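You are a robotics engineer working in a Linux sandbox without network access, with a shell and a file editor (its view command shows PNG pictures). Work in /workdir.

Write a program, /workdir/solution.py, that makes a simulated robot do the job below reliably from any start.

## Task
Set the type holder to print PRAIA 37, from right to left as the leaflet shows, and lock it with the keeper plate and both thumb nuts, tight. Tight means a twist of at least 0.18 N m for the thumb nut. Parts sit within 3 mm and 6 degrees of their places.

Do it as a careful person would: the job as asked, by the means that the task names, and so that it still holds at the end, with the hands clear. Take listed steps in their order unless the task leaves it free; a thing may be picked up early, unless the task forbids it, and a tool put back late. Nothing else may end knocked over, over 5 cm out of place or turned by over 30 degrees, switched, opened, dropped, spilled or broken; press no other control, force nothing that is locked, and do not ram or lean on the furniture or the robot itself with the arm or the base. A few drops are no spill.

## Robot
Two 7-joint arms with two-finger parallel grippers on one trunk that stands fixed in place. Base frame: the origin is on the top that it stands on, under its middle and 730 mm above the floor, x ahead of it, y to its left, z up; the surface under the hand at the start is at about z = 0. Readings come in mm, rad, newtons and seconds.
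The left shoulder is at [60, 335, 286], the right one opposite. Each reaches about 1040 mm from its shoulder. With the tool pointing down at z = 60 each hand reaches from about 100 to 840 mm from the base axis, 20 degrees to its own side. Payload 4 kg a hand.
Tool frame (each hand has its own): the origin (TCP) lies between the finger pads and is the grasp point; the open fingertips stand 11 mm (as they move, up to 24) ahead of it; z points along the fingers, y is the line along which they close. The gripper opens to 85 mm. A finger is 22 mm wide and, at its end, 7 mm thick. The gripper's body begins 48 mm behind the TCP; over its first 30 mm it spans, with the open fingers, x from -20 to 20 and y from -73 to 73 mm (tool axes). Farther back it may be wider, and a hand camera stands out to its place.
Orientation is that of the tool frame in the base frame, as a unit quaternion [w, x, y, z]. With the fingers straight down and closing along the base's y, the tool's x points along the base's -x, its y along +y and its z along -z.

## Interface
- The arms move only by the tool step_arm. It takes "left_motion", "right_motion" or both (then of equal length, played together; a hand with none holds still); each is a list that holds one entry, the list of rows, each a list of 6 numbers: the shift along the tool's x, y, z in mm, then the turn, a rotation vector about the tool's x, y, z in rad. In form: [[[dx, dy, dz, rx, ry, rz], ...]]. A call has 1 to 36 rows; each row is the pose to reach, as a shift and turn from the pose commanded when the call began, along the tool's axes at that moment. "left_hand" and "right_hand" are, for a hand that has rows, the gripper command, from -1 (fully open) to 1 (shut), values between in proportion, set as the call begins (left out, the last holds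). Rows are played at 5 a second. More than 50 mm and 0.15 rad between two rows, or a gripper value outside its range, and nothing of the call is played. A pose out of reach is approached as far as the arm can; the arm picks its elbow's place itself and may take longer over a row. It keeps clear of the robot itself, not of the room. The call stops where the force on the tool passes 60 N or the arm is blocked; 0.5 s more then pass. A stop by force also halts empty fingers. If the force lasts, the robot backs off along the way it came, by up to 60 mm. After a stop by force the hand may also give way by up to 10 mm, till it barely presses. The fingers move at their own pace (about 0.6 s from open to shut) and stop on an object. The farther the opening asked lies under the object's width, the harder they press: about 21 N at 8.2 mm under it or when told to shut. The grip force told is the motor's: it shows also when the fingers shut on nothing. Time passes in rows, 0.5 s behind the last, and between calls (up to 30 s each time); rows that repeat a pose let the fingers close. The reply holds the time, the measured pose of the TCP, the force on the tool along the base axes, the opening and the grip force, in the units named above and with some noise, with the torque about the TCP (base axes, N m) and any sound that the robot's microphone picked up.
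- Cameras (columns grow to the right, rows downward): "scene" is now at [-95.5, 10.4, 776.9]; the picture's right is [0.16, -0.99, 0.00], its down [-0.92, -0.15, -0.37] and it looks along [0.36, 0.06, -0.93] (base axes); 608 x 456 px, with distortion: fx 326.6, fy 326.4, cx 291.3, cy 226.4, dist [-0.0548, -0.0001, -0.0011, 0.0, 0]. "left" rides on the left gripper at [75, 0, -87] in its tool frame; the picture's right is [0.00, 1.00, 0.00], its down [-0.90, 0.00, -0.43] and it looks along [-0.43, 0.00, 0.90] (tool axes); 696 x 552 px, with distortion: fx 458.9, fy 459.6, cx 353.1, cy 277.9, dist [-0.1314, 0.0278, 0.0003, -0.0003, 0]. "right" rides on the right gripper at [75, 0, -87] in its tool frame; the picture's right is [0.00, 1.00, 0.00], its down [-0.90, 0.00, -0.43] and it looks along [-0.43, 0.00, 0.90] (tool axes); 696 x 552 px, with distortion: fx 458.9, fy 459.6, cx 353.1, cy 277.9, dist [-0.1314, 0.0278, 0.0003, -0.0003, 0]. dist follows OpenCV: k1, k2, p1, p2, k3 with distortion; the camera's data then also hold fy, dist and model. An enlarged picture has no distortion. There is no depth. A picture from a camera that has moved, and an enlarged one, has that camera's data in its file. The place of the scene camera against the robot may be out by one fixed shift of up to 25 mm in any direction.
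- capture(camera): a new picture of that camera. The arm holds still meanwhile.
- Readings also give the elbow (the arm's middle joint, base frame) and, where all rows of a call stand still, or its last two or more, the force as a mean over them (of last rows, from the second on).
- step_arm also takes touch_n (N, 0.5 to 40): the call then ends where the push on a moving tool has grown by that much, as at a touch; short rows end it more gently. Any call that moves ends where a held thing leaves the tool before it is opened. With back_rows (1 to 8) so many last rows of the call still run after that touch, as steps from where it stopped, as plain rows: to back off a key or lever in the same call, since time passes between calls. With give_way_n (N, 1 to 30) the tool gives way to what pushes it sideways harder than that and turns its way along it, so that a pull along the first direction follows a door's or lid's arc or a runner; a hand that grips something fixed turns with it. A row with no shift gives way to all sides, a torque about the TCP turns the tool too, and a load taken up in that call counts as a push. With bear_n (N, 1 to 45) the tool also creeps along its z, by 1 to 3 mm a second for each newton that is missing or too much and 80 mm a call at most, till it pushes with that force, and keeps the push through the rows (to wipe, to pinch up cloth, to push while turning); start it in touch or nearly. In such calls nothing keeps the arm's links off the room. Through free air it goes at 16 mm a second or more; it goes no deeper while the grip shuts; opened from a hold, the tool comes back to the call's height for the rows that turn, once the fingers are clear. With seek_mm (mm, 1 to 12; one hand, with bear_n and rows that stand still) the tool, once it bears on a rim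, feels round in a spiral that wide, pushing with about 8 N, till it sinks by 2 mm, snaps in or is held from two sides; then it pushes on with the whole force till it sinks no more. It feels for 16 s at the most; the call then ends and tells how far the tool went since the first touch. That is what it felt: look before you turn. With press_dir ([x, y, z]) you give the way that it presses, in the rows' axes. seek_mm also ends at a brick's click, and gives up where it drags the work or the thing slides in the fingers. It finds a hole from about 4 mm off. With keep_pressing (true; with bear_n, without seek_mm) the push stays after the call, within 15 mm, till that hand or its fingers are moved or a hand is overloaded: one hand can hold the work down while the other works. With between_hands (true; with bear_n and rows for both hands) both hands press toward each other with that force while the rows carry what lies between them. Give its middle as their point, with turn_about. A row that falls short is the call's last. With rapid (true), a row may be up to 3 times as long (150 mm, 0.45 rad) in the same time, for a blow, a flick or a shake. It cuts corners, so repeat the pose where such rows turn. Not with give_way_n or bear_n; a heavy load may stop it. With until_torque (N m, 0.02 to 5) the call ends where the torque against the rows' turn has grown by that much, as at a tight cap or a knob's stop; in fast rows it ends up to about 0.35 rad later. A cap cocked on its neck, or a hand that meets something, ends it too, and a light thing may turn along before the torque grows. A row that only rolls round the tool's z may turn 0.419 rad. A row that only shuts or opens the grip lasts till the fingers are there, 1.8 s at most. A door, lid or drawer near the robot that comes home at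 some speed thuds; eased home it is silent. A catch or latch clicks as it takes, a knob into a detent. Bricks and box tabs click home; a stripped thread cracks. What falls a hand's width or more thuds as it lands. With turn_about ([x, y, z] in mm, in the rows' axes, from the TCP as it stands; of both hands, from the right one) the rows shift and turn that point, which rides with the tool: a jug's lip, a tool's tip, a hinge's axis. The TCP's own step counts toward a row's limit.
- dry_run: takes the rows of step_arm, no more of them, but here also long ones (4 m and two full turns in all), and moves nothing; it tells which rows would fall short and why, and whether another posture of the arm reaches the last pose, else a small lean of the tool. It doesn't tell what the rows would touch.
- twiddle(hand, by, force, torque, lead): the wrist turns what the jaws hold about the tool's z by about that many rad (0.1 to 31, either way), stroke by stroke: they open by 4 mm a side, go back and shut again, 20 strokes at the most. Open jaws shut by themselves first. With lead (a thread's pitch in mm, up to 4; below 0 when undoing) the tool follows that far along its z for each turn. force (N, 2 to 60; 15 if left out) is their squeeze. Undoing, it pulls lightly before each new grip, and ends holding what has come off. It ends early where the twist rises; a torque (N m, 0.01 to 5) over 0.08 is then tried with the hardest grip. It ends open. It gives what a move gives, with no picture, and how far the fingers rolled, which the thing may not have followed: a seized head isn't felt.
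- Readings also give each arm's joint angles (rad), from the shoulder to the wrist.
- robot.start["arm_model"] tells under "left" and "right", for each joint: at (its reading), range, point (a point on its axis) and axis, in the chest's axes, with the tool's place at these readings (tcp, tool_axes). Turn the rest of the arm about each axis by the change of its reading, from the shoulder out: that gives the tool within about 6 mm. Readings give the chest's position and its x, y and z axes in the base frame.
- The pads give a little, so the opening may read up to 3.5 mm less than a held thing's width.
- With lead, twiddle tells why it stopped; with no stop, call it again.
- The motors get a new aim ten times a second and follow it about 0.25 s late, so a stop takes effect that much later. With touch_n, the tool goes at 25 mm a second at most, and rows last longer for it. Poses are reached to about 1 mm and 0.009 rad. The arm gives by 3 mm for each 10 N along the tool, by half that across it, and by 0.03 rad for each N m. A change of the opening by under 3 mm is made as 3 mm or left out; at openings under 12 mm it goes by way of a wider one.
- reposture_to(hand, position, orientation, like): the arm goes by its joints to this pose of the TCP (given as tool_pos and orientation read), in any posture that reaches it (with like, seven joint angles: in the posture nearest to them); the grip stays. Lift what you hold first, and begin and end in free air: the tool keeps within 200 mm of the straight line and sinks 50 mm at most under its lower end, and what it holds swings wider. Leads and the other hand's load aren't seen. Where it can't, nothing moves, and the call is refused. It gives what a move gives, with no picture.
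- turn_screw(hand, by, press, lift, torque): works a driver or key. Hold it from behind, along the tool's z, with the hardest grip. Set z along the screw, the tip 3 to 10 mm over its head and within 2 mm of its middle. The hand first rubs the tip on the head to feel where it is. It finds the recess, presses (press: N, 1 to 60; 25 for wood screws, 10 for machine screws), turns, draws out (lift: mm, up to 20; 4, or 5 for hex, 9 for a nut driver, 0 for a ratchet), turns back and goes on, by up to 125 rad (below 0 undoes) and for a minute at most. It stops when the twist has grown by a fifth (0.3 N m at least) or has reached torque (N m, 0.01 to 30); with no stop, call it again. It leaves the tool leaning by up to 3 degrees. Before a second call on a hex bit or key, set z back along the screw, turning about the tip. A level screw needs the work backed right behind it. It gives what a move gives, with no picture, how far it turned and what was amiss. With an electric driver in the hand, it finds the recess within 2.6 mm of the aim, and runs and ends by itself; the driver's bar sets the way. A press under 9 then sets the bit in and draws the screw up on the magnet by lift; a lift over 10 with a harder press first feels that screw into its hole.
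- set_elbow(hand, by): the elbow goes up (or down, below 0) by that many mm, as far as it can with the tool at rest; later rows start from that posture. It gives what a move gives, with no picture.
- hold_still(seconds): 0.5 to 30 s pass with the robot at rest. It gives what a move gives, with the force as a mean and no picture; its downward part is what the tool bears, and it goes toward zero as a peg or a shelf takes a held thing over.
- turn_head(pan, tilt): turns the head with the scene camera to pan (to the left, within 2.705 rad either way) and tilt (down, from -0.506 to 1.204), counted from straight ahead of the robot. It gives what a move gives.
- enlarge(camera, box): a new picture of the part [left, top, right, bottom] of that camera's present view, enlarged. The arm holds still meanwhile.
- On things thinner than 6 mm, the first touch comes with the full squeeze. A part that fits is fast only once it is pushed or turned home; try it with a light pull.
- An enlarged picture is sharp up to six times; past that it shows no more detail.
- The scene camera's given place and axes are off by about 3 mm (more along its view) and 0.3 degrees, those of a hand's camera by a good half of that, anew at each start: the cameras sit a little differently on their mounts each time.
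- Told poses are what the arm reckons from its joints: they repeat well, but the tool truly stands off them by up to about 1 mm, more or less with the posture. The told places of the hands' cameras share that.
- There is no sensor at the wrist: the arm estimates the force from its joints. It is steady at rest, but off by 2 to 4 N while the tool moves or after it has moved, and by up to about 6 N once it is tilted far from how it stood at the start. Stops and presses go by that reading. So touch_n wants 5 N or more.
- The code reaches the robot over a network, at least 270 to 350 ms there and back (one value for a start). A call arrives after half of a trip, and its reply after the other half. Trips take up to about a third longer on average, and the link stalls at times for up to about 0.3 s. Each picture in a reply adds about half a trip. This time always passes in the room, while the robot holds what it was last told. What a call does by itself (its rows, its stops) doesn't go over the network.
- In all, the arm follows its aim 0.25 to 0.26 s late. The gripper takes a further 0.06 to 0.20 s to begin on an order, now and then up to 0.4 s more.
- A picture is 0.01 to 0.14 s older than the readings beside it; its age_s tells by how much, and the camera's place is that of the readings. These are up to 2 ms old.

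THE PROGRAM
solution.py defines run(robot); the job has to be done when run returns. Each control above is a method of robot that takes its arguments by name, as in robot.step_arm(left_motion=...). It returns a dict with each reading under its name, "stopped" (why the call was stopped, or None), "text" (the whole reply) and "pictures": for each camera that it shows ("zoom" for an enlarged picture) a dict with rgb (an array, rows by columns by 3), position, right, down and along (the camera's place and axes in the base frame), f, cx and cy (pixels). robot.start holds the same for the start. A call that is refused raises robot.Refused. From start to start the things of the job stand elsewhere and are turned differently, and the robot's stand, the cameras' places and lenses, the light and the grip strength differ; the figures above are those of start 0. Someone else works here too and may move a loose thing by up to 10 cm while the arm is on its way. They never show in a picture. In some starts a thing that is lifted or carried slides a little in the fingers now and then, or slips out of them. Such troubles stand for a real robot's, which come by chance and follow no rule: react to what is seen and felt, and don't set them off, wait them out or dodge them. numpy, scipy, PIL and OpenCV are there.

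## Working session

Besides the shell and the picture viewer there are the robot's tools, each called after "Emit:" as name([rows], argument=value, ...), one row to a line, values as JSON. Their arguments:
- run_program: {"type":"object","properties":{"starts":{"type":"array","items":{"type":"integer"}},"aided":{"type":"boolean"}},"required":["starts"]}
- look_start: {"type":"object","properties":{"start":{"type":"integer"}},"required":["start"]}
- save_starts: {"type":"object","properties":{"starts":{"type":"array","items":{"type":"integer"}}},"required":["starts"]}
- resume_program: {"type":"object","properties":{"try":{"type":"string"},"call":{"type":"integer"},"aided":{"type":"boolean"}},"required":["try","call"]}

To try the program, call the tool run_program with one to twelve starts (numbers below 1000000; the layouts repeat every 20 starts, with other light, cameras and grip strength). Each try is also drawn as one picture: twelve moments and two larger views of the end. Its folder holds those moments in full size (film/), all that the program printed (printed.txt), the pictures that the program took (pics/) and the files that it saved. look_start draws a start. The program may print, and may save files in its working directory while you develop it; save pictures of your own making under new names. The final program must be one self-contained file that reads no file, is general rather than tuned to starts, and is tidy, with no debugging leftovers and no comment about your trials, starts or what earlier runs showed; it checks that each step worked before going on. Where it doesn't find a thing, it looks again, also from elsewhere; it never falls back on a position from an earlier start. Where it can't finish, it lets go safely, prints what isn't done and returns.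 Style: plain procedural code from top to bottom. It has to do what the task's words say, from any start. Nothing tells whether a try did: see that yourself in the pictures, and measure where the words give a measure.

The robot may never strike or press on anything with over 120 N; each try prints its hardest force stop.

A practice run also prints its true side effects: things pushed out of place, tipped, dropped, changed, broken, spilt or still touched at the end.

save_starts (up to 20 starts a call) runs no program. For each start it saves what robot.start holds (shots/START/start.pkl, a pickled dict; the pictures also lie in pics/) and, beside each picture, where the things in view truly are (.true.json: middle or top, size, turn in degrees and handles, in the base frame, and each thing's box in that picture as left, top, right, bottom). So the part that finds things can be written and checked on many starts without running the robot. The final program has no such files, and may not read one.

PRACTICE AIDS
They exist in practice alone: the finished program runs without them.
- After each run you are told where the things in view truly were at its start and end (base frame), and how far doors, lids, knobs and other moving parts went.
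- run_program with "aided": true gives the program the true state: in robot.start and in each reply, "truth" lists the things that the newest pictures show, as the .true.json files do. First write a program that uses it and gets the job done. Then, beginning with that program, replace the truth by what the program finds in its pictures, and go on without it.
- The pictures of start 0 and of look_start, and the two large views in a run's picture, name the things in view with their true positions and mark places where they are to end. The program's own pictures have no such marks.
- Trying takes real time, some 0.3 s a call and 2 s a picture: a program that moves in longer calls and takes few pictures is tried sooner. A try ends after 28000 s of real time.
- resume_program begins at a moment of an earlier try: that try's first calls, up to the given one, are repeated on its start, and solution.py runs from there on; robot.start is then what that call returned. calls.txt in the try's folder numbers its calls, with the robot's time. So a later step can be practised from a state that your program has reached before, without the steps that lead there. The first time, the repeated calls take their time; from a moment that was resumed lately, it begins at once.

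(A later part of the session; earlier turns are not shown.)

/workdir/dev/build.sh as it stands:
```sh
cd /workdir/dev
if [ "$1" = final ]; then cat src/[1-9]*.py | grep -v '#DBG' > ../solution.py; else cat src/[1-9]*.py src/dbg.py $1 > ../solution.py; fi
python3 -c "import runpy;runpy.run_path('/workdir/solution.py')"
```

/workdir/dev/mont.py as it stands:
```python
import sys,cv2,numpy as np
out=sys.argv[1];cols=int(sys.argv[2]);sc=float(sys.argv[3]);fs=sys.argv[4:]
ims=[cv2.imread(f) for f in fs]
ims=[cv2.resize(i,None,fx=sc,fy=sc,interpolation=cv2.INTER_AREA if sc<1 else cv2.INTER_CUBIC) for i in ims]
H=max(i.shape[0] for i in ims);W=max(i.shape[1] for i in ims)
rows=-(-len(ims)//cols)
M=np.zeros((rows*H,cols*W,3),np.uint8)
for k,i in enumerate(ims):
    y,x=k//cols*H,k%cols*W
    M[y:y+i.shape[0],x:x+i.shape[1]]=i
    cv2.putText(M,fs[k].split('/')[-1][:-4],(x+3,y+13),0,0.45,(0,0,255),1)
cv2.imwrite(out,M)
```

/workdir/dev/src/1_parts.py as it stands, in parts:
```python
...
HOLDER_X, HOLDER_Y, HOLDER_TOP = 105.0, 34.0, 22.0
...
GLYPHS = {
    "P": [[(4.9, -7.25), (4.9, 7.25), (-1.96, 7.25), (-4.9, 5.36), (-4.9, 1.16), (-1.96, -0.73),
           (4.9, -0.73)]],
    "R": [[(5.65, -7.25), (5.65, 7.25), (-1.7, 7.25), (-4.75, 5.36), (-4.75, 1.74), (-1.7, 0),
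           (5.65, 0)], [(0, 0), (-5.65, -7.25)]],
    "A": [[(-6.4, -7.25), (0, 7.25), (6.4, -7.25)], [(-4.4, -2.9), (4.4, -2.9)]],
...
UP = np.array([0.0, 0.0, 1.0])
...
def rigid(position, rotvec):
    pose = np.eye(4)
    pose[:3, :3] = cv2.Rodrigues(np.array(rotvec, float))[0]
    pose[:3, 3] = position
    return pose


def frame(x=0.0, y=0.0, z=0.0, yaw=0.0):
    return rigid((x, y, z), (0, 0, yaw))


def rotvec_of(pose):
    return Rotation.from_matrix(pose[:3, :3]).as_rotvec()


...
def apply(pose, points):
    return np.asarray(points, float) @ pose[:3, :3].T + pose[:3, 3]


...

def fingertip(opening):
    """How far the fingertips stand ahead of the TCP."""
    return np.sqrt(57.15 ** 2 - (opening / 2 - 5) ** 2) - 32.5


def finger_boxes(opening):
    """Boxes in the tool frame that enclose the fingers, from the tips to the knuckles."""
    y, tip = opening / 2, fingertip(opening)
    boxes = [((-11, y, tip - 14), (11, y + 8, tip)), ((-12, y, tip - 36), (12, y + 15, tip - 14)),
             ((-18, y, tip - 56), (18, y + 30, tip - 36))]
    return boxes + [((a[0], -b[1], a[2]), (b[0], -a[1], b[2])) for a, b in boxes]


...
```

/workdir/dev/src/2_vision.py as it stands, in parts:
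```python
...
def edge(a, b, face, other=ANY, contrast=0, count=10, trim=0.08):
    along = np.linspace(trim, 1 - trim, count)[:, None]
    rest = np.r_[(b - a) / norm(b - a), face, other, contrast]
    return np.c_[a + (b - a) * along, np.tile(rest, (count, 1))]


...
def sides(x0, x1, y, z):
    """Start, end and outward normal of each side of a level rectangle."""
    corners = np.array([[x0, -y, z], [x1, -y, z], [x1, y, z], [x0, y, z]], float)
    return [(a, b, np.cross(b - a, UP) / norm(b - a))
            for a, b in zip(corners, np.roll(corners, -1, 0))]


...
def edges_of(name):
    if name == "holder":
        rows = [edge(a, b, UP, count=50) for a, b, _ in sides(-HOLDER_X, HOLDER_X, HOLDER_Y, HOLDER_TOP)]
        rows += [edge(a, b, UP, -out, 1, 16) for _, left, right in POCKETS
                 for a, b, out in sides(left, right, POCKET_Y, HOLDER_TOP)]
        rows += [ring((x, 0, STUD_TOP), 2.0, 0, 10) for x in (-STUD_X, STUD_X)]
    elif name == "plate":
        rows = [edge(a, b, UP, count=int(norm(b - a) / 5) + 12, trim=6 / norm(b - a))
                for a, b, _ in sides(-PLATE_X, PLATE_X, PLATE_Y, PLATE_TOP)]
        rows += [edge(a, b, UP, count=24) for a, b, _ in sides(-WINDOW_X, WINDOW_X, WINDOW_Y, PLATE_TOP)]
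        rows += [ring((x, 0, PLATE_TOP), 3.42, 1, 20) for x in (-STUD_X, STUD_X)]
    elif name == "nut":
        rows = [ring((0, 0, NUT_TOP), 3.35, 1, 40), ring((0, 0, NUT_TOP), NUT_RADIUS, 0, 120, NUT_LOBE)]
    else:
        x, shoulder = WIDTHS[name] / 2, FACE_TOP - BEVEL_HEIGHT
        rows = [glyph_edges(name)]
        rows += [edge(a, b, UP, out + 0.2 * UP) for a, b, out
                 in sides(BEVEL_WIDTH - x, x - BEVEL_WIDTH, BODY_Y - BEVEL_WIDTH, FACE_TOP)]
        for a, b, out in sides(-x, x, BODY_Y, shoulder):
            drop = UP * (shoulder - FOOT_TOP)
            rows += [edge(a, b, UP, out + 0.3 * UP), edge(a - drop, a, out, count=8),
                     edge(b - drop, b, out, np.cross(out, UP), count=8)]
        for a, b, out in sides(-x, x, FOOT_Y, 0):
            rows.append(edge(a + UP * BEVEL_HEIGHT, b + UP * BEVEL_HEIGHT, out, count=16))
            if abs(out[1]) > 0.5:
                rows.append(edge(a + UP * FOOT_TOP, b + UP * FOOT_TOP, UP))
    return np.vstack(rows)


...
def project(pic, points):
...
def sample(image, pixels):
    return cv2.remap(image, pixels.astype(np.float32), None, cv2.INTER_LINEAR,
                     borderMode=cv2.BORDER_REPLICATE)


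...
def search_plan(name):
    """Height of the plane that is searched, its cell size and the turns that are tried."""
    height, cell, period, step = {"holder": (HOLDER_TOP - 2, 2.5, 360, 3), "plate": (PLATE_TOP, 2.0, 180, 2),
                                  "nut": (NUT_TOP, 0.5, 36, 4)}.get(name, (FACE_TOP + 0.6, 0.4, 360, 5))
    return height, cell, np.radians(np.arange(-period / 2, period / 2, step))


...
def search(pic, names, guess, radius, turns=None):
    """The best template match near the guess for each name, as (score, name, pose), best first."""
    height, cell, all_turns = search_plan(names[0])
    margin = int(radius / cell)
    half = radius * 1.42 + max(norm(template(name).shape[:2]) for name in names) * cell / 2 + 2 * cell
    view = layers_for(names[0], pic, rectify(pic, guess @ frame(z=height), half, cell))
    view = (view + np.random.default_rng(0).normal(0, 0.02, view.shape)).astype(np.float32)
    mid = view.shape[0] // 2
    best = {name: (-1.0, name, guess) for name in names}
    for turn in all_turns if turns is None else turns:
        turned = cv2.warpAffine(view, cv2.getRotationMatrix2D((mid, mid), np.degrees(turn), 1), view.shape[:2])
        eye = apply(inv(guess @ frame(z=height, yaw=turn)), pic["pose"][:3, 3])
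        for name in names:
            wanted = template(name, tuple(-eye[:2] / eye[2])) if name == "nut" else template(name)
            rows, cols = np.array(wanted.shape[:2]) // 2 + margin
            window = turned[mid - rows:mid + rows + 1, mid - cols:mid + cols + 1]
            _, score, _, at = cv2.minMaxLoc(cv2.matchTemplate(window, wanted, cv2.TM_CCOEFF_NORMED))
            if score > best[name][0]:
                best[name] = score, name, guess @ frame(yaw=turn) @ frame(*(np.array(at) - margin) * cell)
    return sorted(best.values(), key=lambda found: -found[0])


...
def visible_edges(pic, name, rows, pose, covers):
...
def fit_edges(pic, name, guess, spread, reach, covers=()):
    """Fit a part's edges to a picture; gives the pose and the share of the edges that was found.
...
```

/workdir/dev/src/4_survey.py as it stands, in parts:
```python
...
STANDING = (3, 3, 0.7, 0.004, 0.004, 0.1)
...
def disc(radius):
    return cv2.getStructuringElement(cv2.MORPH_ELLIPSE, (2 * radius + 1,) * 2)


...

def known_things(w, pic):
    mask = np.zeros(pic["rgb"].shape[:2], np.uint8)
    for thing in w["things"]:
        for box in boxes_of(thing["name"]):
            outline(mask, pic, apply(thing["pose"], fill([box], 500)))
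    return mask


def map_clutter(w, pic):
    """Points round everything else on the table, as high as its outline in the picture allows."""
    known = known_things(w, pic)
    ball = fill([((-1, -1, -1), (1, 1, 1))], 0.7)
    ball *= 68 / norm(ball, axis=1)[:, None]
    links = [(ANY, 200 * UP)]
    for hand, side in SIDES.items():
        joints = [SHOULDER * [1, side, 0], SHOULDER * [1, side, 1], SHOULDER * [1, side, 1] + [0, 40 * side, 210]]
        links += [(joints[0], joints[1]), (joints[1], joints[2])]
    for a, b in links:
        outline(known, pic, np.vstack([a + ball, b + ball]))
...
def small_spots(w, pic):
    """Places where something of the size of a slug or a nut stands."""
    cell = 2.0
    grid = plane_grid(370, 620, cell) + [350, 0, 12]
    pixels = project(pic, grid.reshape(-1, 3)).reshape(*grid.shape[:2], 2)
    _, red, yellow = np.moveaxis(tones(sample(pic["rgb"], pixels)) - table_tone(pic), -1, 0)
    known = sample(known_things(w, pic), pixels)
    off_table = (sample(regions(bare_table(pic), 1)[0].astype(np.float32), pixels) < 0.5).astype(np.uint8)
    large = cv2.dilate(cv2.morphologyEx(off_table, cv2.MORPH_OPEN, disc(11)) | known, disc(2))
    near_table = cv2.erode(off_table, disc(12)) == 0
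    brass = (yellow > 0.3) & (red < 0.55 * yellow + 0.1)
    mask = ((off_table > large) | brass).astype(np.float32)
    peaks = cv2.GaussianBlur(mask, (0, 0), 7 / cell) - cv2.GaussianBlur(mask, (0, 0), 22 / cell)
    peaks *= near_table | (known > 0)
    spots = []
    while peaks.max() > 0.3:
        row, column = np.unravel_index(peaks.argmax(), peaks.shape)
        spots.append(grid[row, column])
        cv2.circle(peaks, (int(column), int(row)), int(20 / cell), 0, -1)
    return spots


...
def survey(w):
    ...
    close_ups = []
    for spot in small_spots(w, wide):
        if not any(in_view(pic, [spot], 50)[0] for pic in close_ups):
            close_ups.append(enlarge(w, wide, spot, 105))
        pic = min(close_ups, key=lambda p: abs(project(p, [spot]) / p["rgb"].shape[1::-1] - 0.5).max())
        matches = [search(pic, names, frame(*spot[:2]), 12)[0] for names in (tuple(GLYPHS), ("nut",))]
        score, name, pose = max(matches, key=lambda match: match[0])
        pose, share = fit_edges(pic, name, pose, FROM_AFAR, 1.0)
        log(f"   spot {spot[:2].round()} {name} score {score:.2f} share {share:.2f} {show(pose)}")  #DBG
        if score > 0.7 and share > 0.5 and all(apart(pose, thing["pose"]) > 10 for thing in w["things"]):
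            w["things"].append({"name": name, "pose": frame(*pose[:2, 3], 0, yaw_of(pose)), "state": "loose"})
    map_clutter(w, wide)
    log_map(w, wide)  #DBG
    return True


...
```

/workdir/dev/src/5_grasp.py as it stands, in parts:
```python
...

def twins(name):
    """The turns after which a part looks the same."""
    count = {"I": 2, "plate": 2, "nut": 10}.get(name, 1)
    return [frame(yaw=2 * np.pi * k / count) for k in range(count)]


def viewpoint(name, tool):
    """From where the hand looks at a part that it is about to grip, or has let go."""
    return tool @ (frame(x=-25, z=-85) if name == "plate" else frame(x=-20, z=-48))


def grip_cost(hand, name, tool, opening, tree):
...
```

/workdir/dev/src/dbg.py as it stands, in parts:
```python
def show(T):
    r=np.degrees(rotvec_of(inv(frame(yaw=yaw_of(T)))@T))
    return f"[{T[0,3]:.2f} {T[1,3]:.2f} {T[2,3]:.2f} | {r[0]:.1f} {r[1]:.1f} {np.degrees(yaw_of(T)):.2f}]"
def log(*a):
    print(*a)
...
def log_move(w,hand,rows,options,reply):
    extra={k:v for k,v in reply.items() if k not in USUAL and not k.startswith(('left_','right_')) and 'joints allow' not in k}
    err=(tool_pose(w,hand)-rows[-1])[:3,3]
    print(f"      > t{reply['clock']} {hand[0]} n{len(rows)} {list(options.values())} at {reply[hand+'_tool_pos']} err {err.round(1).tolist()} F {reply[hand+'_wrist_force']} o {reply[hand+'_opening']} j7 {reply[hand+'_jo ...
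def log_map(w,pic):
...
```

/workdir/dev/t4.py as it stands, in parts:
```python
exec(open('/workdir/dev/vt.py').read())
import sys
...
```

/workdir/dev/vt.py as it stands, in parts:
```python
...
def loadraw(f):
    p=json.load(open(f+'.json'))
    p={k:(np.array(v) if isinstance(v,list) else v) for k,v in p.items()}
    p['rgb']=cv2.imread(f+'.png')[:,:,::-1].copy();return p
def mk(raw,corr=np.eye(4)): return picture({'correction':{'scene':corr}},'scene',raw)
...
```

View /workdir/runs/008_start0/film.png

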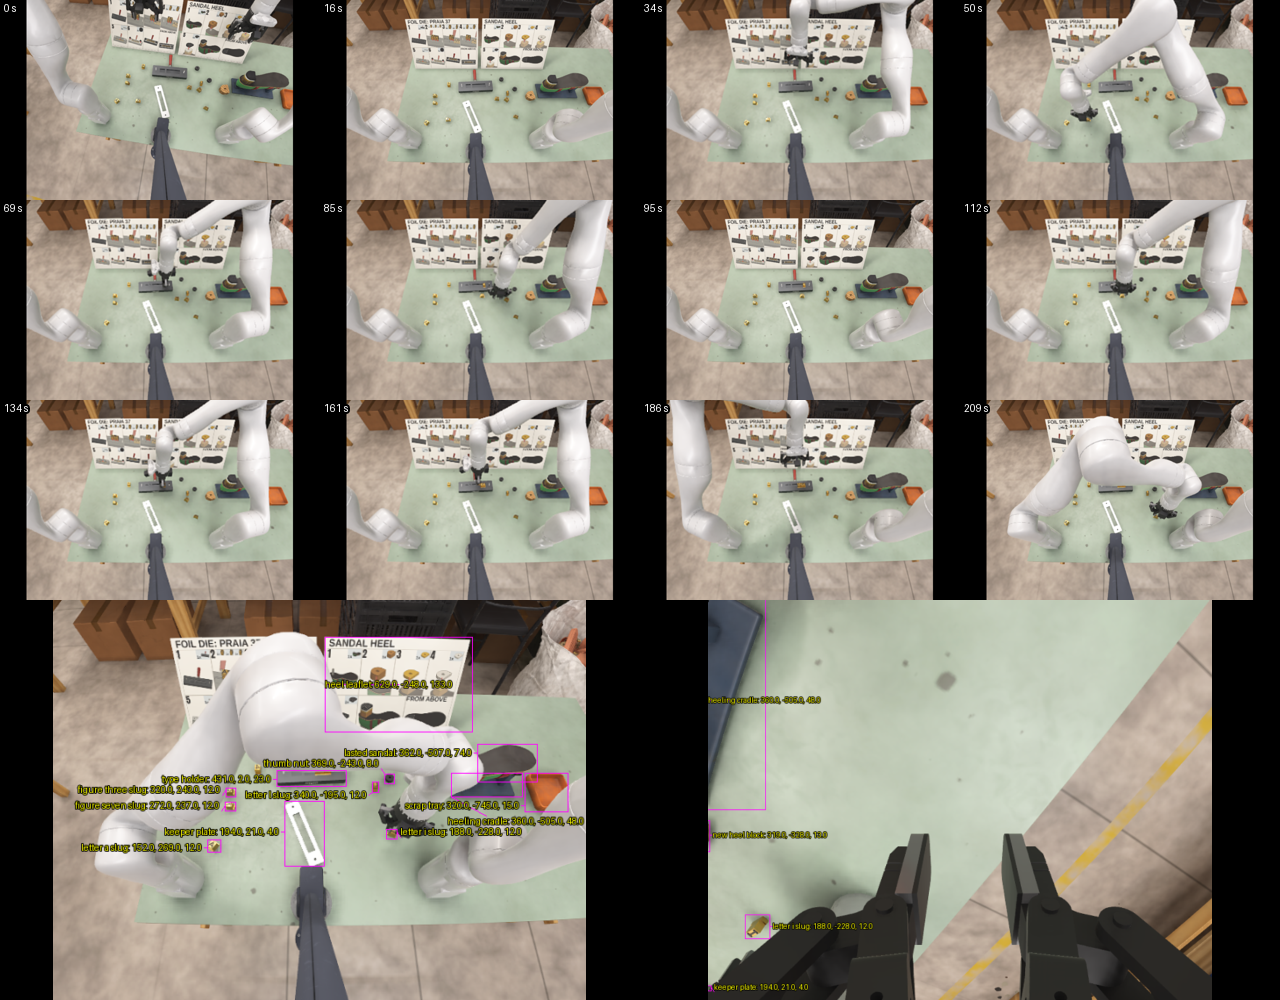

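```bash
cd /workdir && sed -n 131,150p runs/008_start0/printed.txt | cut -c1-260 | sed -E 's/([0-9]\.[0-9]{2})[0-9]{5,}/\1/g'; grep -n "capture\|enlarge" runs/008_start0/calls.txt | sed -n 38,62p | cut -c1-100
```

```text
      > t166.7 r n9 [7] at [385.4, -14.5, 50.5] err [-0.1, 0.4, -0.3] F [-0.7, 1.2, -0.5] o 20.0 j7 0.124  
      part at [17.58 -0.08 13.96 | -0.1 0.1 -0.06] for [18.02 0.00 14.30 | 0.0 0.0 0.00]
      > t168.5 r n5 [] at [385.2, -17.5, 50.7] err [-0.4, -0.1, -0.0] F [-1.1, 1.6, 0.0] o 20.0 j7 0.126  
      part at [20.51 -0.51 14.15 | -0.2 0.2 -0.06] for [20.52 0.00 14.20 | 0.0 0.0 0.00]
      > t170.0 r n2 [0.31] at [385.2, -17.6, 50.6] err [-0.4, -0.2, -0.1] F [-1.5, 1.2, 0.2] o 29.1 j7 0.126  
      > t172.0 r n6 [] at [386.3, -37.8, 98.1] err [-0.5, -0.6, -0.7] F [-1.1, 1.2, 0.2] o 29.1 j7 0.213  
   measure A: A score 0.93 share 0.99 [385.25 -20.91 14.49 | 0.1 -0.1 -86.63] from guess [0.74 -0.34 -0.07 | 0.1 -0.1 0.03]
   VERIFY A [20.75 -0.34 13.93 | 0.1 -0.1 0.03] wanted [20.02 0.00 14.00 | 0.0 0.0 0.00]
      > t178.6 r n22 [] at [83.0, -639.5, 259.5] err [1.1, -0.3, -0.5] F [-0.2, 1.6, 0.7] o 29.1 j7 0.461  
      > t185.7 l n31 [-1.0] at [427.6, 5.6, 169.6] err [-1.3, -0.8, -0.4] F [0.7, 0.3, -0.8] o 85.3 j7 1.957  
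   measure holder: holder score 0.92 share 0.94 [385.78 -0.94 -6.94 | -0.1 -0.0 -86.96] from guess [0.85 1.36 -6.94 | -0.1 -0.0 -0.31]
      > t190.5 l n16 [-1.0] at [375.0, 17.4, 115.6] err [-0.2, -0.2, 0.6] F [-0.1, 1.0, -0.4] o 85.3 j7 0.279  
   measure holder: holder score 0.82 share 0.94 [385.43 -0.80 -6.47 | 0.0 -0.0 -87.04] from guess [0.70 1.01 -6.47 | 0.0 -0.0 -0.38]
      > t195.3 l n16 [-1.0] at [369.8, -14.2, 124.9] err [-0.7, 0.4, -0.1] F [0.2, 0.2, -0.3] o 85.3 j7 -1.347  
   measure holder: holder score 0.76 share 0.97 [385.39 -0.96 -6.84 | -0.0 -0.0 -86.98] from guess [0.85 0.97 -6.84 | -0.0 -0.0 -0.32]
   calibrated left: [-0.0247, 2.7473, -6.1727, 0.0001, 0.0002, 0.0005, 385.5641, -0.8976, -1.5187] worst 0.31
pick I left cost 0.26 lean 0.0 direct True polar [-1.36, 568.27, 35.33, 1.72, 0.0, 0.0]
   dry run: left hand would fall short: row 19, 20, 21, 22, 23, 24, 25, 26, 27 (row 19: the arm would meet the robot's body; short by 2.0 mm and 1.152 rad; another posture of the arm reaches the last pose)
pick I left cost 0.26 lean 0.0 direct True polar [-1.36, 568.27, 35.33, -1.43, 0.0, 0.0]
      > t200.1 l n11 [0.31] at [162.2, -216.5, 83.5] err [-0.4, 0.4, 0.2] F [0.9, 1.4, -0.3] o 28.9 j7 -0.878  
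65:65 103.9 s enlarge
66:66 104.8 s enlarge
69:69 111.5 s capture
70:70 112.0 s enlarge
76:76 124.0 s capture
78:78 126.6 s capture
79:79 127.1 s enlarge
85:85 138.2 s capture
86:86 138.8 s enlarge
89:89 144.6 s capture
90:90 145.1 s enlarge
96:96 158.5 s capture
98:98 160.9 s capture
99:99 161.5 s enlarge
105:105 172.4 s capture
106:106 172.9 s enlarge
109:109 186.0 s capture
111:111 190.8 s capture
113:113 195.6 s capture
117:117 200.4 s capture
118:118 201.0 s enlarge
121:121 203.1 s capture
122:122 203.6 s enlarge
125:125 205.7 s capture
126:126 206.3 s enlarge
```

```bash
cd /workdir && python3 dev/mont.py dev/a.png 3 0.75 runs/008_start0/pics/0{76,78,96,98}_right.png runs/008_start0/pics/105_right.png runs/008_start0/pics/106_zoom.png
```

```text
[ WARN:0@0.007] global loadsave.cpp:275 findDecoder imread_('runs/008_start0/pics/076_right.png'): can't open/read file: check file path/integrity
[ WARN:0@0.007] global loadsave.cpp:275 findDecoder imread_('runs/008_start0/pics/078_right.png'): can't open/read file: check file path/integrity
[ WARN:0@0.007] global loadsave.cpp:275 findDecoder imread_('runs/008_start0/pics/096_right.png'): can't open/read file: check file path/integrity
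[ WARN:0@0.007] global loadsave.cpp:275 findDecoder imread_('runs/008_start0/pics/098_right.png'): can't open/read file: check file path/integrity
Traceback (most recent call last):
  File "/workdir/dev/mont.py", line 4, in <module>
    ims=[cv2.resize(i,None,fx=sc,fy=sc,interpolation=cv2.INTER_AREA if sc<1 else cv2.INTER_CUBIC) for i in ims]
         ~~~~~~~~~~^^^^^^^^^^^^^^^^^^^^^^^^^^^^^^^^^^^^^^^^^^^^^^^^^^^^^^^^^^^^^^^^^^^^^^^^^^^^^^
cv2.error: OpenCV(4.12.0) /io/opencv/modules/imgproc/src/resize.cpp:4208: error: (-215:Assertion failed) !ssize.empty() in function 'resize'
```

View /workdir/dev/a.png

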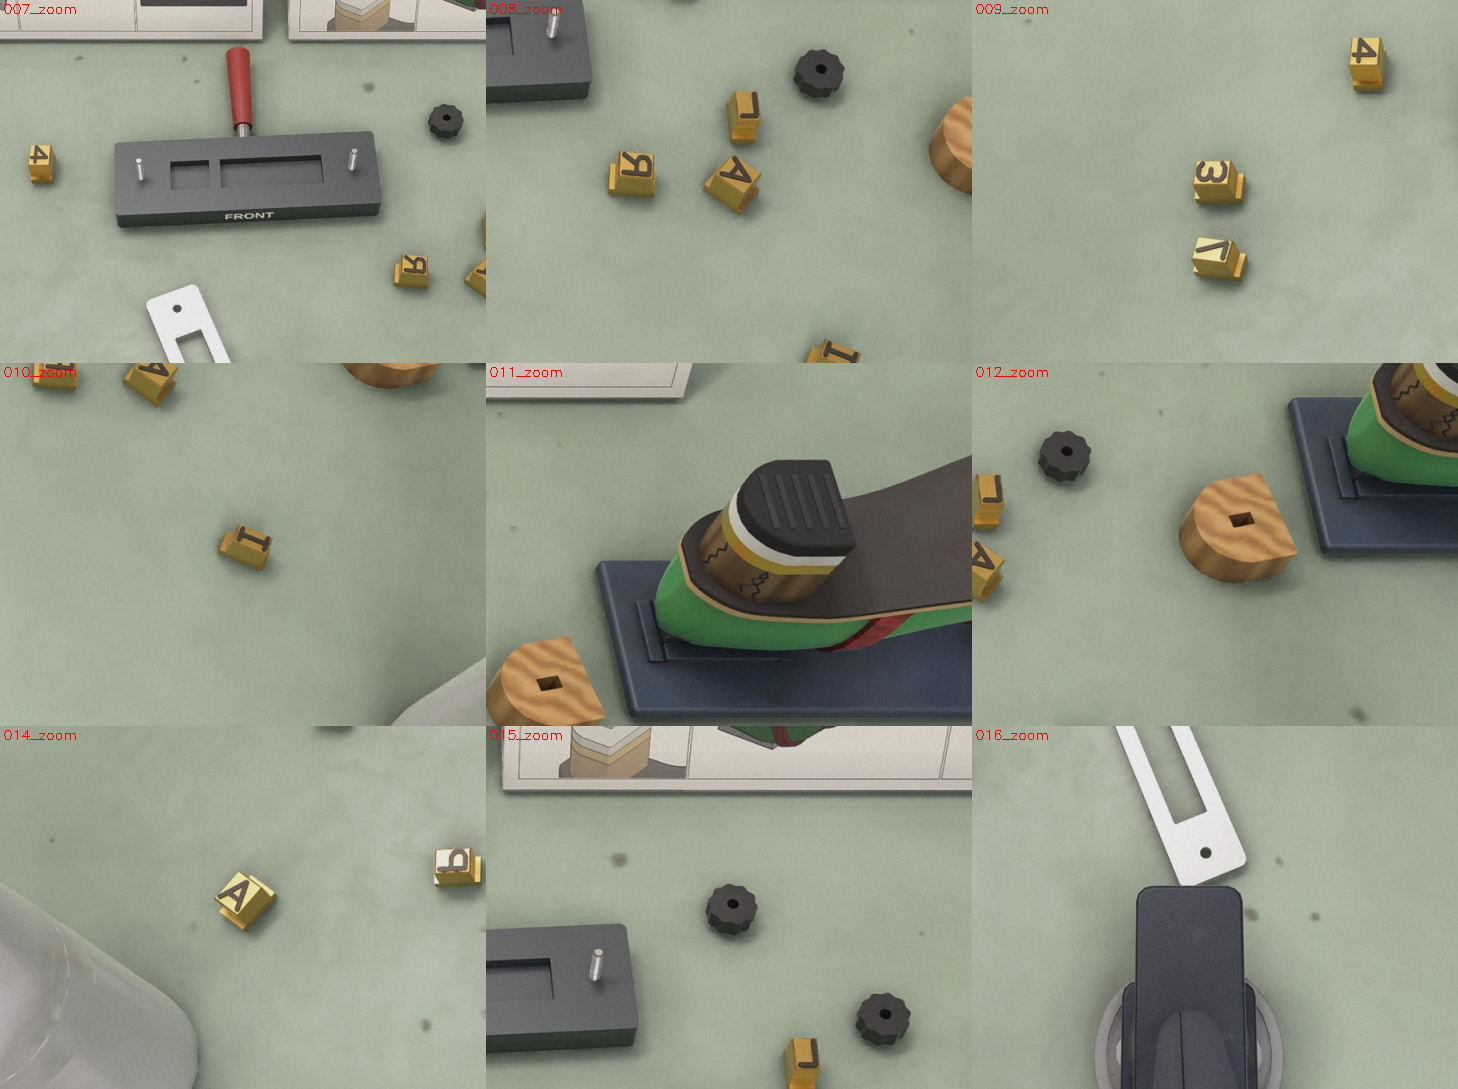

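```bash
cd /workdir && ls runs/008_start0/pics/*.png | xargs -n1 basename | tr '\n' ' '; R=$(ls runs/008_start0/pics/*_right.png | tail -7); python3 dev/mont.py dev/a.png 3 0.7 $(echo $R | cut -d' ' -f1,2,3,5,6,7)
```

```text
000_left.png 000_right.png 000_scene.png 006_scene.png 007_zoom.png 008_zoom.png 009_zoom.png 010_zoom.png 011_zoom.png 012_zoom.png 014_zoom.png 015_zoom.png 016_zoom.png 017_zoom.png 018_zoom.png 019_zoom.png 020_zoom.png 023_right.png 025_right.png 028_right.png 032_right.png 033_zoom.png 041_right.png 044_right.png 045_zoom.png 053_right.png 054_zoom.png 058_right.png 059_zoom.png 068_scene.png 069_zoom.png 070_zoom.png 071_zoom.png 072_zoom.png 073_zoom.png 074_zoom.png 076_zoom.png 077_zoom.png 078_zoom.png 079_zoom.png 080_zoom.png 081_zoom.png 085_right.png 086_zoom.png 094_right.png 097_right.png 098_zoom.png 105_right.png 106_zoom.png 110_right.png 111_zoom.png 118_right.png 120_right.png 122_zoom.png 129_right.png 130_zoom.png 134_left.png 136_left.png 138_left.png 143_left.png 144_zoom.png 147_left.png 148_zoom.png 151_left.png 152_zoom.png 156_left.png 157_zoom.png 
```

View /workdir/dev/a.png

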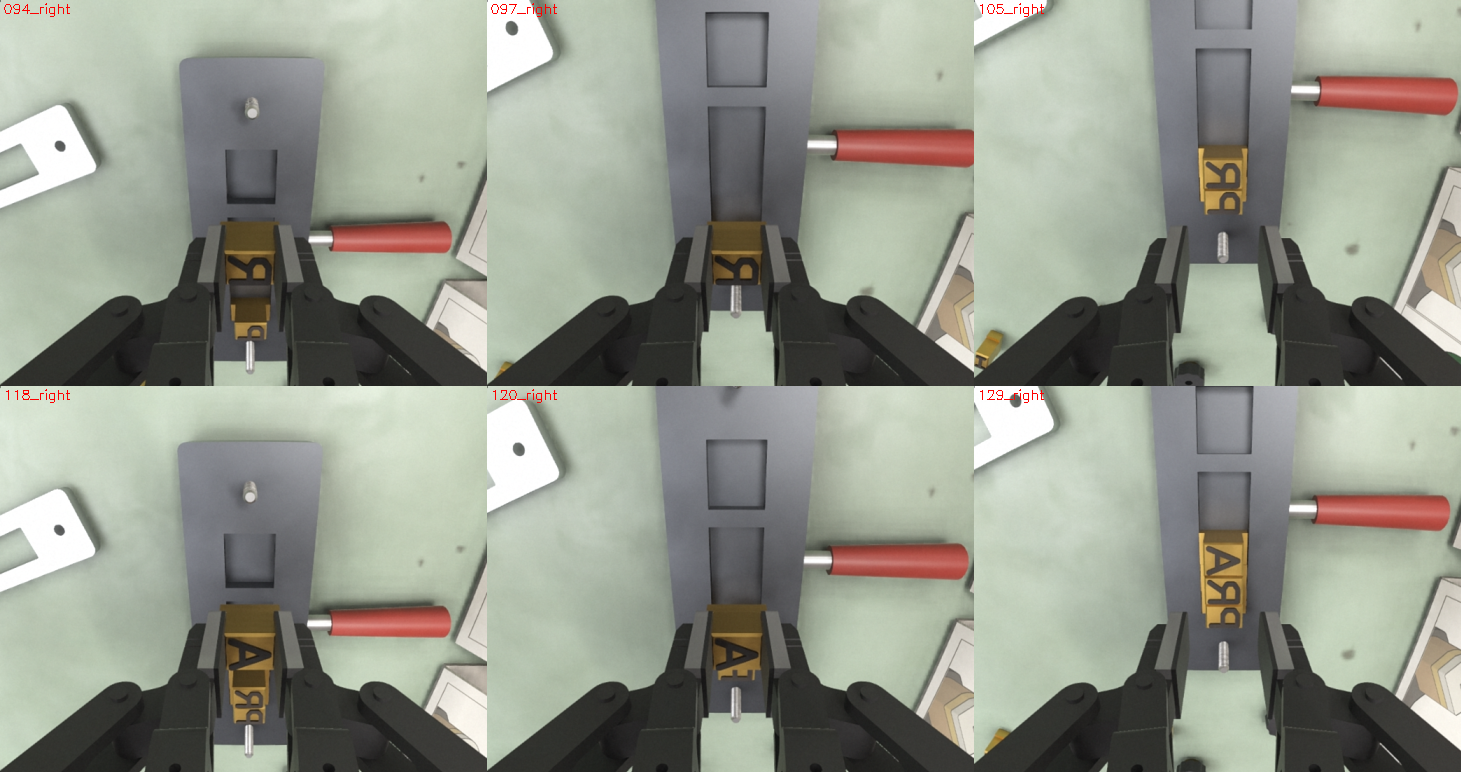

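```bash
cd /workdir && cat >> dev/vt.py <<'E'
MOUNT=rigid((75,0,-87),rotvec_of(np.c_[[0,1,0],[-0.9,0,-0.43],[-0.43,0,0.9]]))
def mkh(f,corr=np.zeros(6),opening=20):
    pic=mk(loadraw(f),rigid(corr[:3],corr[3:6]))
    pic['tool']=pic['told']@inv(MOUNT)
    pic['covers']=[(pic['tool'],b) for b in finger_boxes(opening)+[((-20,-75,-140),(20,75,-32))]]
    return pic
E
cat > dev/t5.py <<'E'
exec(open('/workdir/dev/vt.py').read())
c=[-0.7147, 0.1243, -2.2309, -0.0007, -0.0001, -0.0006]
ims=[]
for f in ('094','118'):
    pic=mkh(f'/workdir/runs/008_start0/pics/{f}_right',c)
    H=frame(384.53,-0.97,0,np.radians(-86.67))
    cov=[(pic['tool'],((-14,-15,8),(8,15,38))),(H,((29,-13,14),(61,13,40)))]
    for dx in (-2,-1,0,1,2):
        for reach in (3,1.5):
            p,s=fit_edges(pic,'holder',H@frame(x=dx),STANDING,reach,cov)
            print(f,dx,reach,show(p),round(s,2))
    pic['covers']+=cov
    p,s=fit_edges(pic,'holder',H,STANDING,3,cov)
    im=cv2.resize(pic['rgb'][:,:,::-1].astype(np.uint8),None,fx=3,fy=3,interpolation=cv2.INTER_CUBIC)
    for u in project(pic,apply(p,visible_edges(pic,'holder',edges_of('holder'),p,())[:,:3])): cv2.circle(im,tuple(int((x*3+1)*16) for x in u),20,(0,0,255),-1,cv2.LINE_AA,4)
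    ims.append(im[180:1100,720:1440])
cv2.imwrite('/workdir/dev/a.png',np.hstack(ims))
E
python3 dev/t5.py
```

```text
094 -2 3 [384.53 -0.95 0.19 | -0.0 0.0 -86.68] 0.97
094 -2 1.5 [384.44 1.10 0.17 | -0.0 -0.0 -86.66] 0.73
094 -1 3 [384.53 -0.98 0.28 | -0.0 -0.0 -86.67] 0.97
094 -1 1.5 [384.53 -0.19 0.27 | -0.0 -0.0 -86.63] 0.85
094 0 3 [384.53 -0.98 0.28 | -0.0 -0.0 -86.67] 0.97
094 0 1.5 [384.53 -0.98 0.27 | -0.0 -0.0 -86.68] 0.97
094 1 3 [384.53 -0.98 0.28 | -0.0 -0.0 -86.67] 0.97
094 1 1.5 [384.53 -0.96 0.18 | -0.0 0.0 -86.68] 0.97
094 2 3 [384.53 -0.97 0.23 | -0.0 -0.0 -86.68] 0.97
094 2 1.5 [384.53 -0.98 0.28 | -0.0 -0.0 -86.68] 0.97
118 -2 3 [384.39 -0.16 0.38 | -0.0 -0.0 -86.65] 0.82
118 -2 1.5 [384.38 -0.16 0.37 | -0.0 -0.0 -86.65] 0.82
118 -1 3 [384.39 -0.16 0.38 | -0.0 -0.0 -86.65] 0.82
118 -1 1.5 [384.38 -0.16 0.37 | -0.0 -0.0 -86.65] 0.82
118 0 3 [384.38 -0.15 0.41 | -0.0 0.0 -86.65] 0.83
118 0 1.5 [384.43 -1.00 0.15 | 0.0 -0.0 -86.66] 0.97
118 1 3 [384.44 -1.00 0.15 | 0.0 -0.0 -86.66] 0.97
118 1 1.5 [384.44 -1.00 0.15 | 0.0 -0.0 -86.66] 0.97
118 2 3 [384.44 -1.00 0.15 | 0.0 -0.0 -86.66] 0.97
118 2 1.5 [384.56 -3.50 0.23 | -0.0 0.0 -86.66] 0.51
```

View /workdir/dev/a.png

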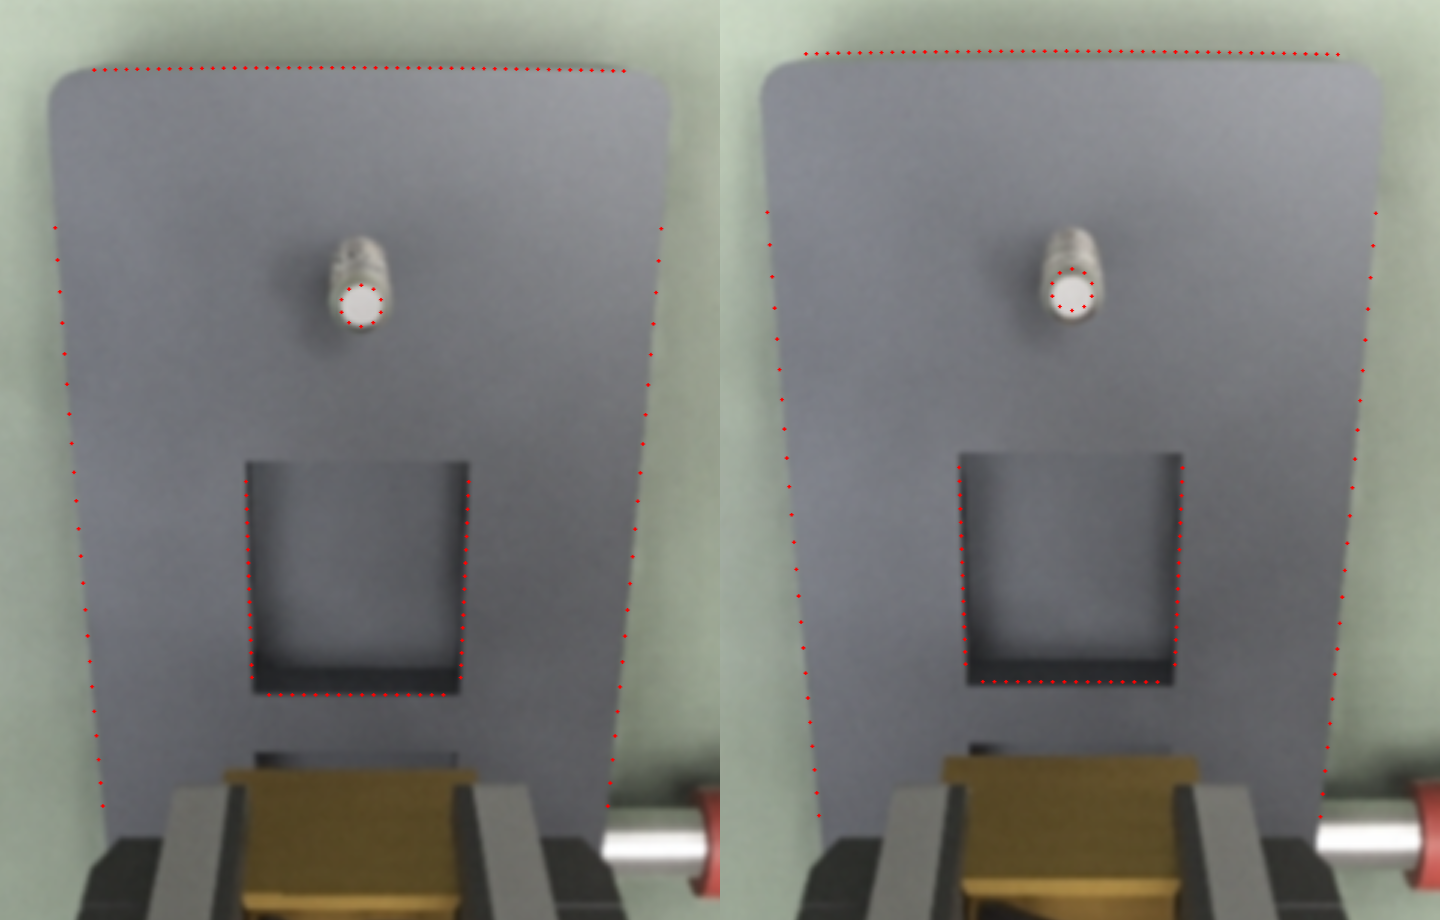

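```bash
cd /workdir && cat > dev/ed.py <<'E'
def sub(f,a,b):
    import glob
    p=glob.glob(f'/workdir/dev/src/{f}*.py')[0]; s=open(p).read()
    assert s.count(a)==1,(f,a,s.count(a))
    open(p,'w').write(s.replace(a,b))
def redef(f,name,new):
    import glob,re
    p=glob.glob(f'/workdir/dev/src/{f}*.py')[0]; s=open(p).read()
    a=s.index(f'def {name}(')
    m=re.search(r'\n\n\n(?=\S)',s[a:])
    b=a+m.end() if m else len(s)
    open(p,'w').write(s[:a]+(new.strip('\n')+'\n\n\n' if new else '')+s[b:])
E
python3 - <<'E'
import sys; sys.path.insert(0,'/workdir/dev')
from ed import *
sub('2','tuple(-eye[:2] / eye[2])','tuple(eye[:2] / eye[2])')
sub('2','''        rows = [edge(a, b, UP, count=50) for a, b, _ in sides(-HOLDER_X, HOLDER_X, HOLDER_Y, HOLDER_TOP)]''',
'''        rows = [edge(a, b, UP, count=int(norm(b - a) / 4), trim=6 / norm(b - a))
                for a, b, _ in sides(-HOLDER_X, HOLDER_X, HOLDER_Y, HOLDER_TOP)]''')
sub('2','2.0, 0, 10) for x','2.0, 0, 14) for x')
redef('2','measure','''
def best_fit(pic, name, guess, spread, reach, covers=()):
    """Fit the edges, and again from a little to each side in case the fit was caught by a shadow."""
    best = fit_edges(pic, name, guess, spread, reach, covers)
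    for shift in ((1, 0), (-1, 0), (0, 1), (0, -1)):
        if 0.3 < best[1] < 0.93:
            other = fit_edges(pic, name, best[0] @ frame(*shift), spread, 1.0, covers)
            best = other if other[1] > best[1] + 0.03 else best
    return best


def measure(pic, name, guess, radius, spread, turns=None, covers=()):
    """The pose of a part that lies within radius of the guess, or None where it isn't there."""
    rivals = tuple(GLYPHS) if name in GLYPHS and turns is None else (name,)
    score, found, pose = search(pic, rivals, guess, radius, turns)[0]
    pose, share = best_fit(pic, found, pose, spread, 2 * search_plan(name)[1], covers)
    log(f"   measure {name}: {found} score {score:.2f} share {share:.2f} {show(pose)} from guess {show(inv(guess) @ pose)}")  #DBG
    return nearest_twin(name, pose, guess) if found == name and score > 0.5 and share > 0.55 else None
''')
redef('5','twins','')
sub('1','def fingertip(opening):','''def twins(name):
    """The turns after which a part looks the same."""
    count = {"I": 2, "plate": 2, "nut": 10}.get(name, 1)
    return [frame(yaw=2 * np.pi * k / count) for k in range(count)]


def nearest_twin(name, pose, other):
    return max((pose @ twin for twin in twins(name)), key=lambda twin: twin[:3, 0] @ other[:3, 0])


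def fingertip(opening):''')
sub('4','''def known_things(w, pic):
    mask = np.zeros(pic["rgb"].shape[:2], np.uint8)
    for thing in w["things"]:''','''def mask_of(things, pic):
    mask = np.zeros(pic["rgb"].shape[:2], np.uint8)
    for thing in things:''')
sub('4','known = known_things(w, pic)','known = mask_of(w["things"], pic)')
sub('4','''    known = sample(known_things(w, pic), pixels)
''','''    known = sample(mask_of(w["things"], pic), pixels)
    set_slugs = sample(mask_of([thing for thing in w["things"] if thing["name"] in GLYPHS], pic), pixels)
''')
sub('4','''brass = (yellow > 0.3) & (red < 0.55 * yellow + 0.1)
''','''brass = (yellow > 0.3) & (red < 0.55 * yellow + 0.1) & (cv2.dilate(set_slugs, disc(1)) == 0)
''')
sub('dbg',"{list(options.values())}","{[round(v,2) for v in options.values()]}")
sub('4','''        log(f"   spot''','''        if share > 0.4 or score > 0.75: log(f"   spot''')
E
bash dev/build.sh
```

```text
(no output)
```

Emit:
run_program(starts=[0], aided=true)

```text
start 0: the program ran to its end; ended at 574 s after 255 calls; force stops 0; side effects: none; picture: runs/009_start0/film.png
truly, at the start (base frame, mm): type holder middle [431.0, 2.0, 23.0], turned -87.0 degrees; letter p slug middle [170.0, 152.0, 12.0], turned -177.0 degrees; letter r slug middle [301.0, -128.0, 12.0], turned 174.0 degrees; letter a slug middle [296.0, -185.0, 12.0], turned 140.0 degrees; letter i slug middle [188.0, -228.0, 12.0], turned 156.0 degrees; letter a slug middle [152.0, 269.0, 12.0], turned -125.0 degrees; figure three slug middle [320.0, 243.0, 12.0], turned 1.0 degrees; figure seven slug middle [272.0, 237.0, 12.0], turned 172.0 degrees; keeper plate middle [194.0, 21.0, 4.0], turned -158.0 degrees; thumb nut middle [442.0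, -166.0, 8.0], turned 79.0 degrees; thumb nut middle [369.0, -243.0, 8.0], turned -50.0 degrees; heel tip middle [360.0, -418.0, 135.0], turned -90.0 degrees; heel lift middle [360.0, -418.0, 126.0], turned -90.0 degrees; heel trim middle [360.0, -418.0, 118.0], turned -90.0 degrees; cracked heel block middle [360.0, -418.0, 101.0], turned -90.0 degrees; heel leaflet middle [629.0, -248.0, 133.0], turned -90.0 degrees
truly, at the end (base frame, mm): type holder middle [431.0, 2.0, 23.0], turned -87.0 degrees; letter p slug middle [388.0, -54.0, 26.0], turned -87.0 degrees; letter r slug middle [388.0, -38.0, 26.0], turned -87.0 degrees; letter a slug middle [387.0, -21.0, 26.0], turned -87.0 degrees; letter i slug middle [386.0, -6.0, 26.0], turned 93.0 degrees; letter a slug middle [385.0, 9.0, 26.0], turned -87.0 degrees; figure three slug middle [383.0, 36.0, 26.0], turned -87.0 degrees; figure seven slug middle [382.0, 52.0, 26.0], turned -87.0 degrees; keeper plate middle [386.0, -1.0, 26.0], turned -87.0 degrees; thumb nut middle [390.0, -85.0, 44.0], turned 180.0 degrees; thumb nut middle [381.0, 83.0, 41.0], turned 12.0 degrees; lasted sandal middle [360.0, -508.0, 74.0], turned -90.0 degrees; scrap tray middle [320.0, -745.0, 15.0], turned -90.0 degrees; heel tip middle [360.0, -418.0, 135.0], turned -90.0 degrees; heel lift middle [360.0, -418.0, 126.0], turned -90.0 degrees; heel trim middle [360.0, -418.0, 118.0], turned -90.0 degrees
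.16] at [367.7, -243.7, 48.1] err [-1.1, -0.0, -0.1] F [-1.3, 1.5, 2.0] o 35.9 j7 0.946  
      > t415.8 r n5 [8] at [368.8, -243.1, 34.6] err [-0.0, 0.6, -0.1] F [0.8, 1.0, 0.2] o 35.9 j7 0.922  
      > t417.2 r n2 [1.0] at [368.6, -243.8, 35.2] err [-0.2, -0.4, 0.5] F [0.1, 1.2, -0.1] o 26.5 j7 0.915  
      > t419.1 r n5 [] at [369.6, -243.4, 64.6] err [0.8, -0.0, -0.1] F [-0.8, 1.6, -0.7] o 26.5 j7 0.963  
      > t423.5 r n17 [] at [381.4, 58.3, 94.4] err [0.6, 0.5, -0.6] F [0.8, 0.5, -0.1] o 26.5 j7 0.48  
   holder share 0.87 [384.49 -1.20 0.17 | -0.0 0.1 -86.71]
      > t425.5 r n3 [] at [379.4, 82.6, 89.1] err [-0.3, 0.2, -0.2] F [-0.9, 1.2, 0.3] o 26.5 j7 0.45  
   holder share 1.00 [384.53 -0.95 0.09 | -0.0 0.0 -86.73]
   measure nut: nut score 0.66 share 0.94 [379.66 82.20 54.80 | 0.2 -0.1 -14.61] from guess [-0.00 -0.40 0.63 | -0.1 -0.0 0.10]
   in hand change [-0.00 -0.40 0.63 | -0.1 -0.0 0.10] opening 26.5
      > t428.3 r n4 [] at [379.4, 81.9, 83.6] err [-0.4, -0.7, 0.3] F [-1.1, 1.0, 0.9] o 26.5 j7 0.449  
      part at [-83.34 -0.34 48.84 | 0.1 -0.1 72.04] for [-84.00 0.00 48.50 | 0.0 0.0 72.00]
      > t431.4 r n11 [6] at [379.8, 82.2, 74.5] err [0.0, -0.4, -0.3] F [-0.7, 0.5, 1.1] o 26.5 j7 0.445  
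      part at [-83.62 -0.21 39.74 | -0.1 0.4 71.55] for [-84.00 0.00 40.00 | 0.0 0.0 72.00]
      > t516.2 r n1 [1] at [380.0, 82.4, 70.9] err [0.0, 0.0, 0.0] F [0.1, 1.2, 0.1] o 40.8 j7 -2.016  {'fingers rolled': 16.616, 'strokes': 7}
      part at [-83.92 0.54 36.14 | -0.1 0.4 -102.44]
   measure nut: nut score 0.81 share 0.88 [379.81 82.97 33.88 | 0.1 -0.1 -171.39] from guess [0.50 -0.33 -2.56 | 0.2 -0.4 17.76]
   nut [-84.36 0.14 33.57 | 0.2 -0.1 -84.68]
      > t562.3 r n1 [1] at [381.9, 83.6, 72.7] err [0.0, 0.0, 0.0] F [0.6, 1.4, 0.6] o 0.0 j7 -0.468 STOP the grip shut on nothing {'fingers rolled': 7.505, 'strokes': 3}
      part at [-85.46 2.28 37.94 | 0.3 0.8 7.34]
   measure nut: nut score 0.32 share 0.30 [387.88 88.93 38.65 | -0.0 -0.2 -94.29] from guess [-3.55 6.77 0.32 | -0.0 -1.2 -14.92]
      > t565.0 r n2 [0.16] at [381.9, 83.6, 72.5] err [0.0, 0.0, -0.2] F [0.7, 1.6, 0.6] o 35.9 j7 -0.468  
      > t567.1 r n6 [] at [364.0, 73.7, 121.0] err [-0.3, 0.3, 0.5] F [-0.3, 0.7, -0.1] o 35.9 j7 -0.48  
   measure nut: nut score 0.69 share 0.26 [379.30 82.39 31.23 | 0.0 0.1 -0.27] from guess [-0.31 -0.31 0.93 | -0.0 0.1 14.44]
      > t573.9 r n24 [] at [81.8, -639.7, 261.0] err [-0.1, -0.5, 1.0] F [1.0, 1.0, 0.7] o 35.9 j7 0.559
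```

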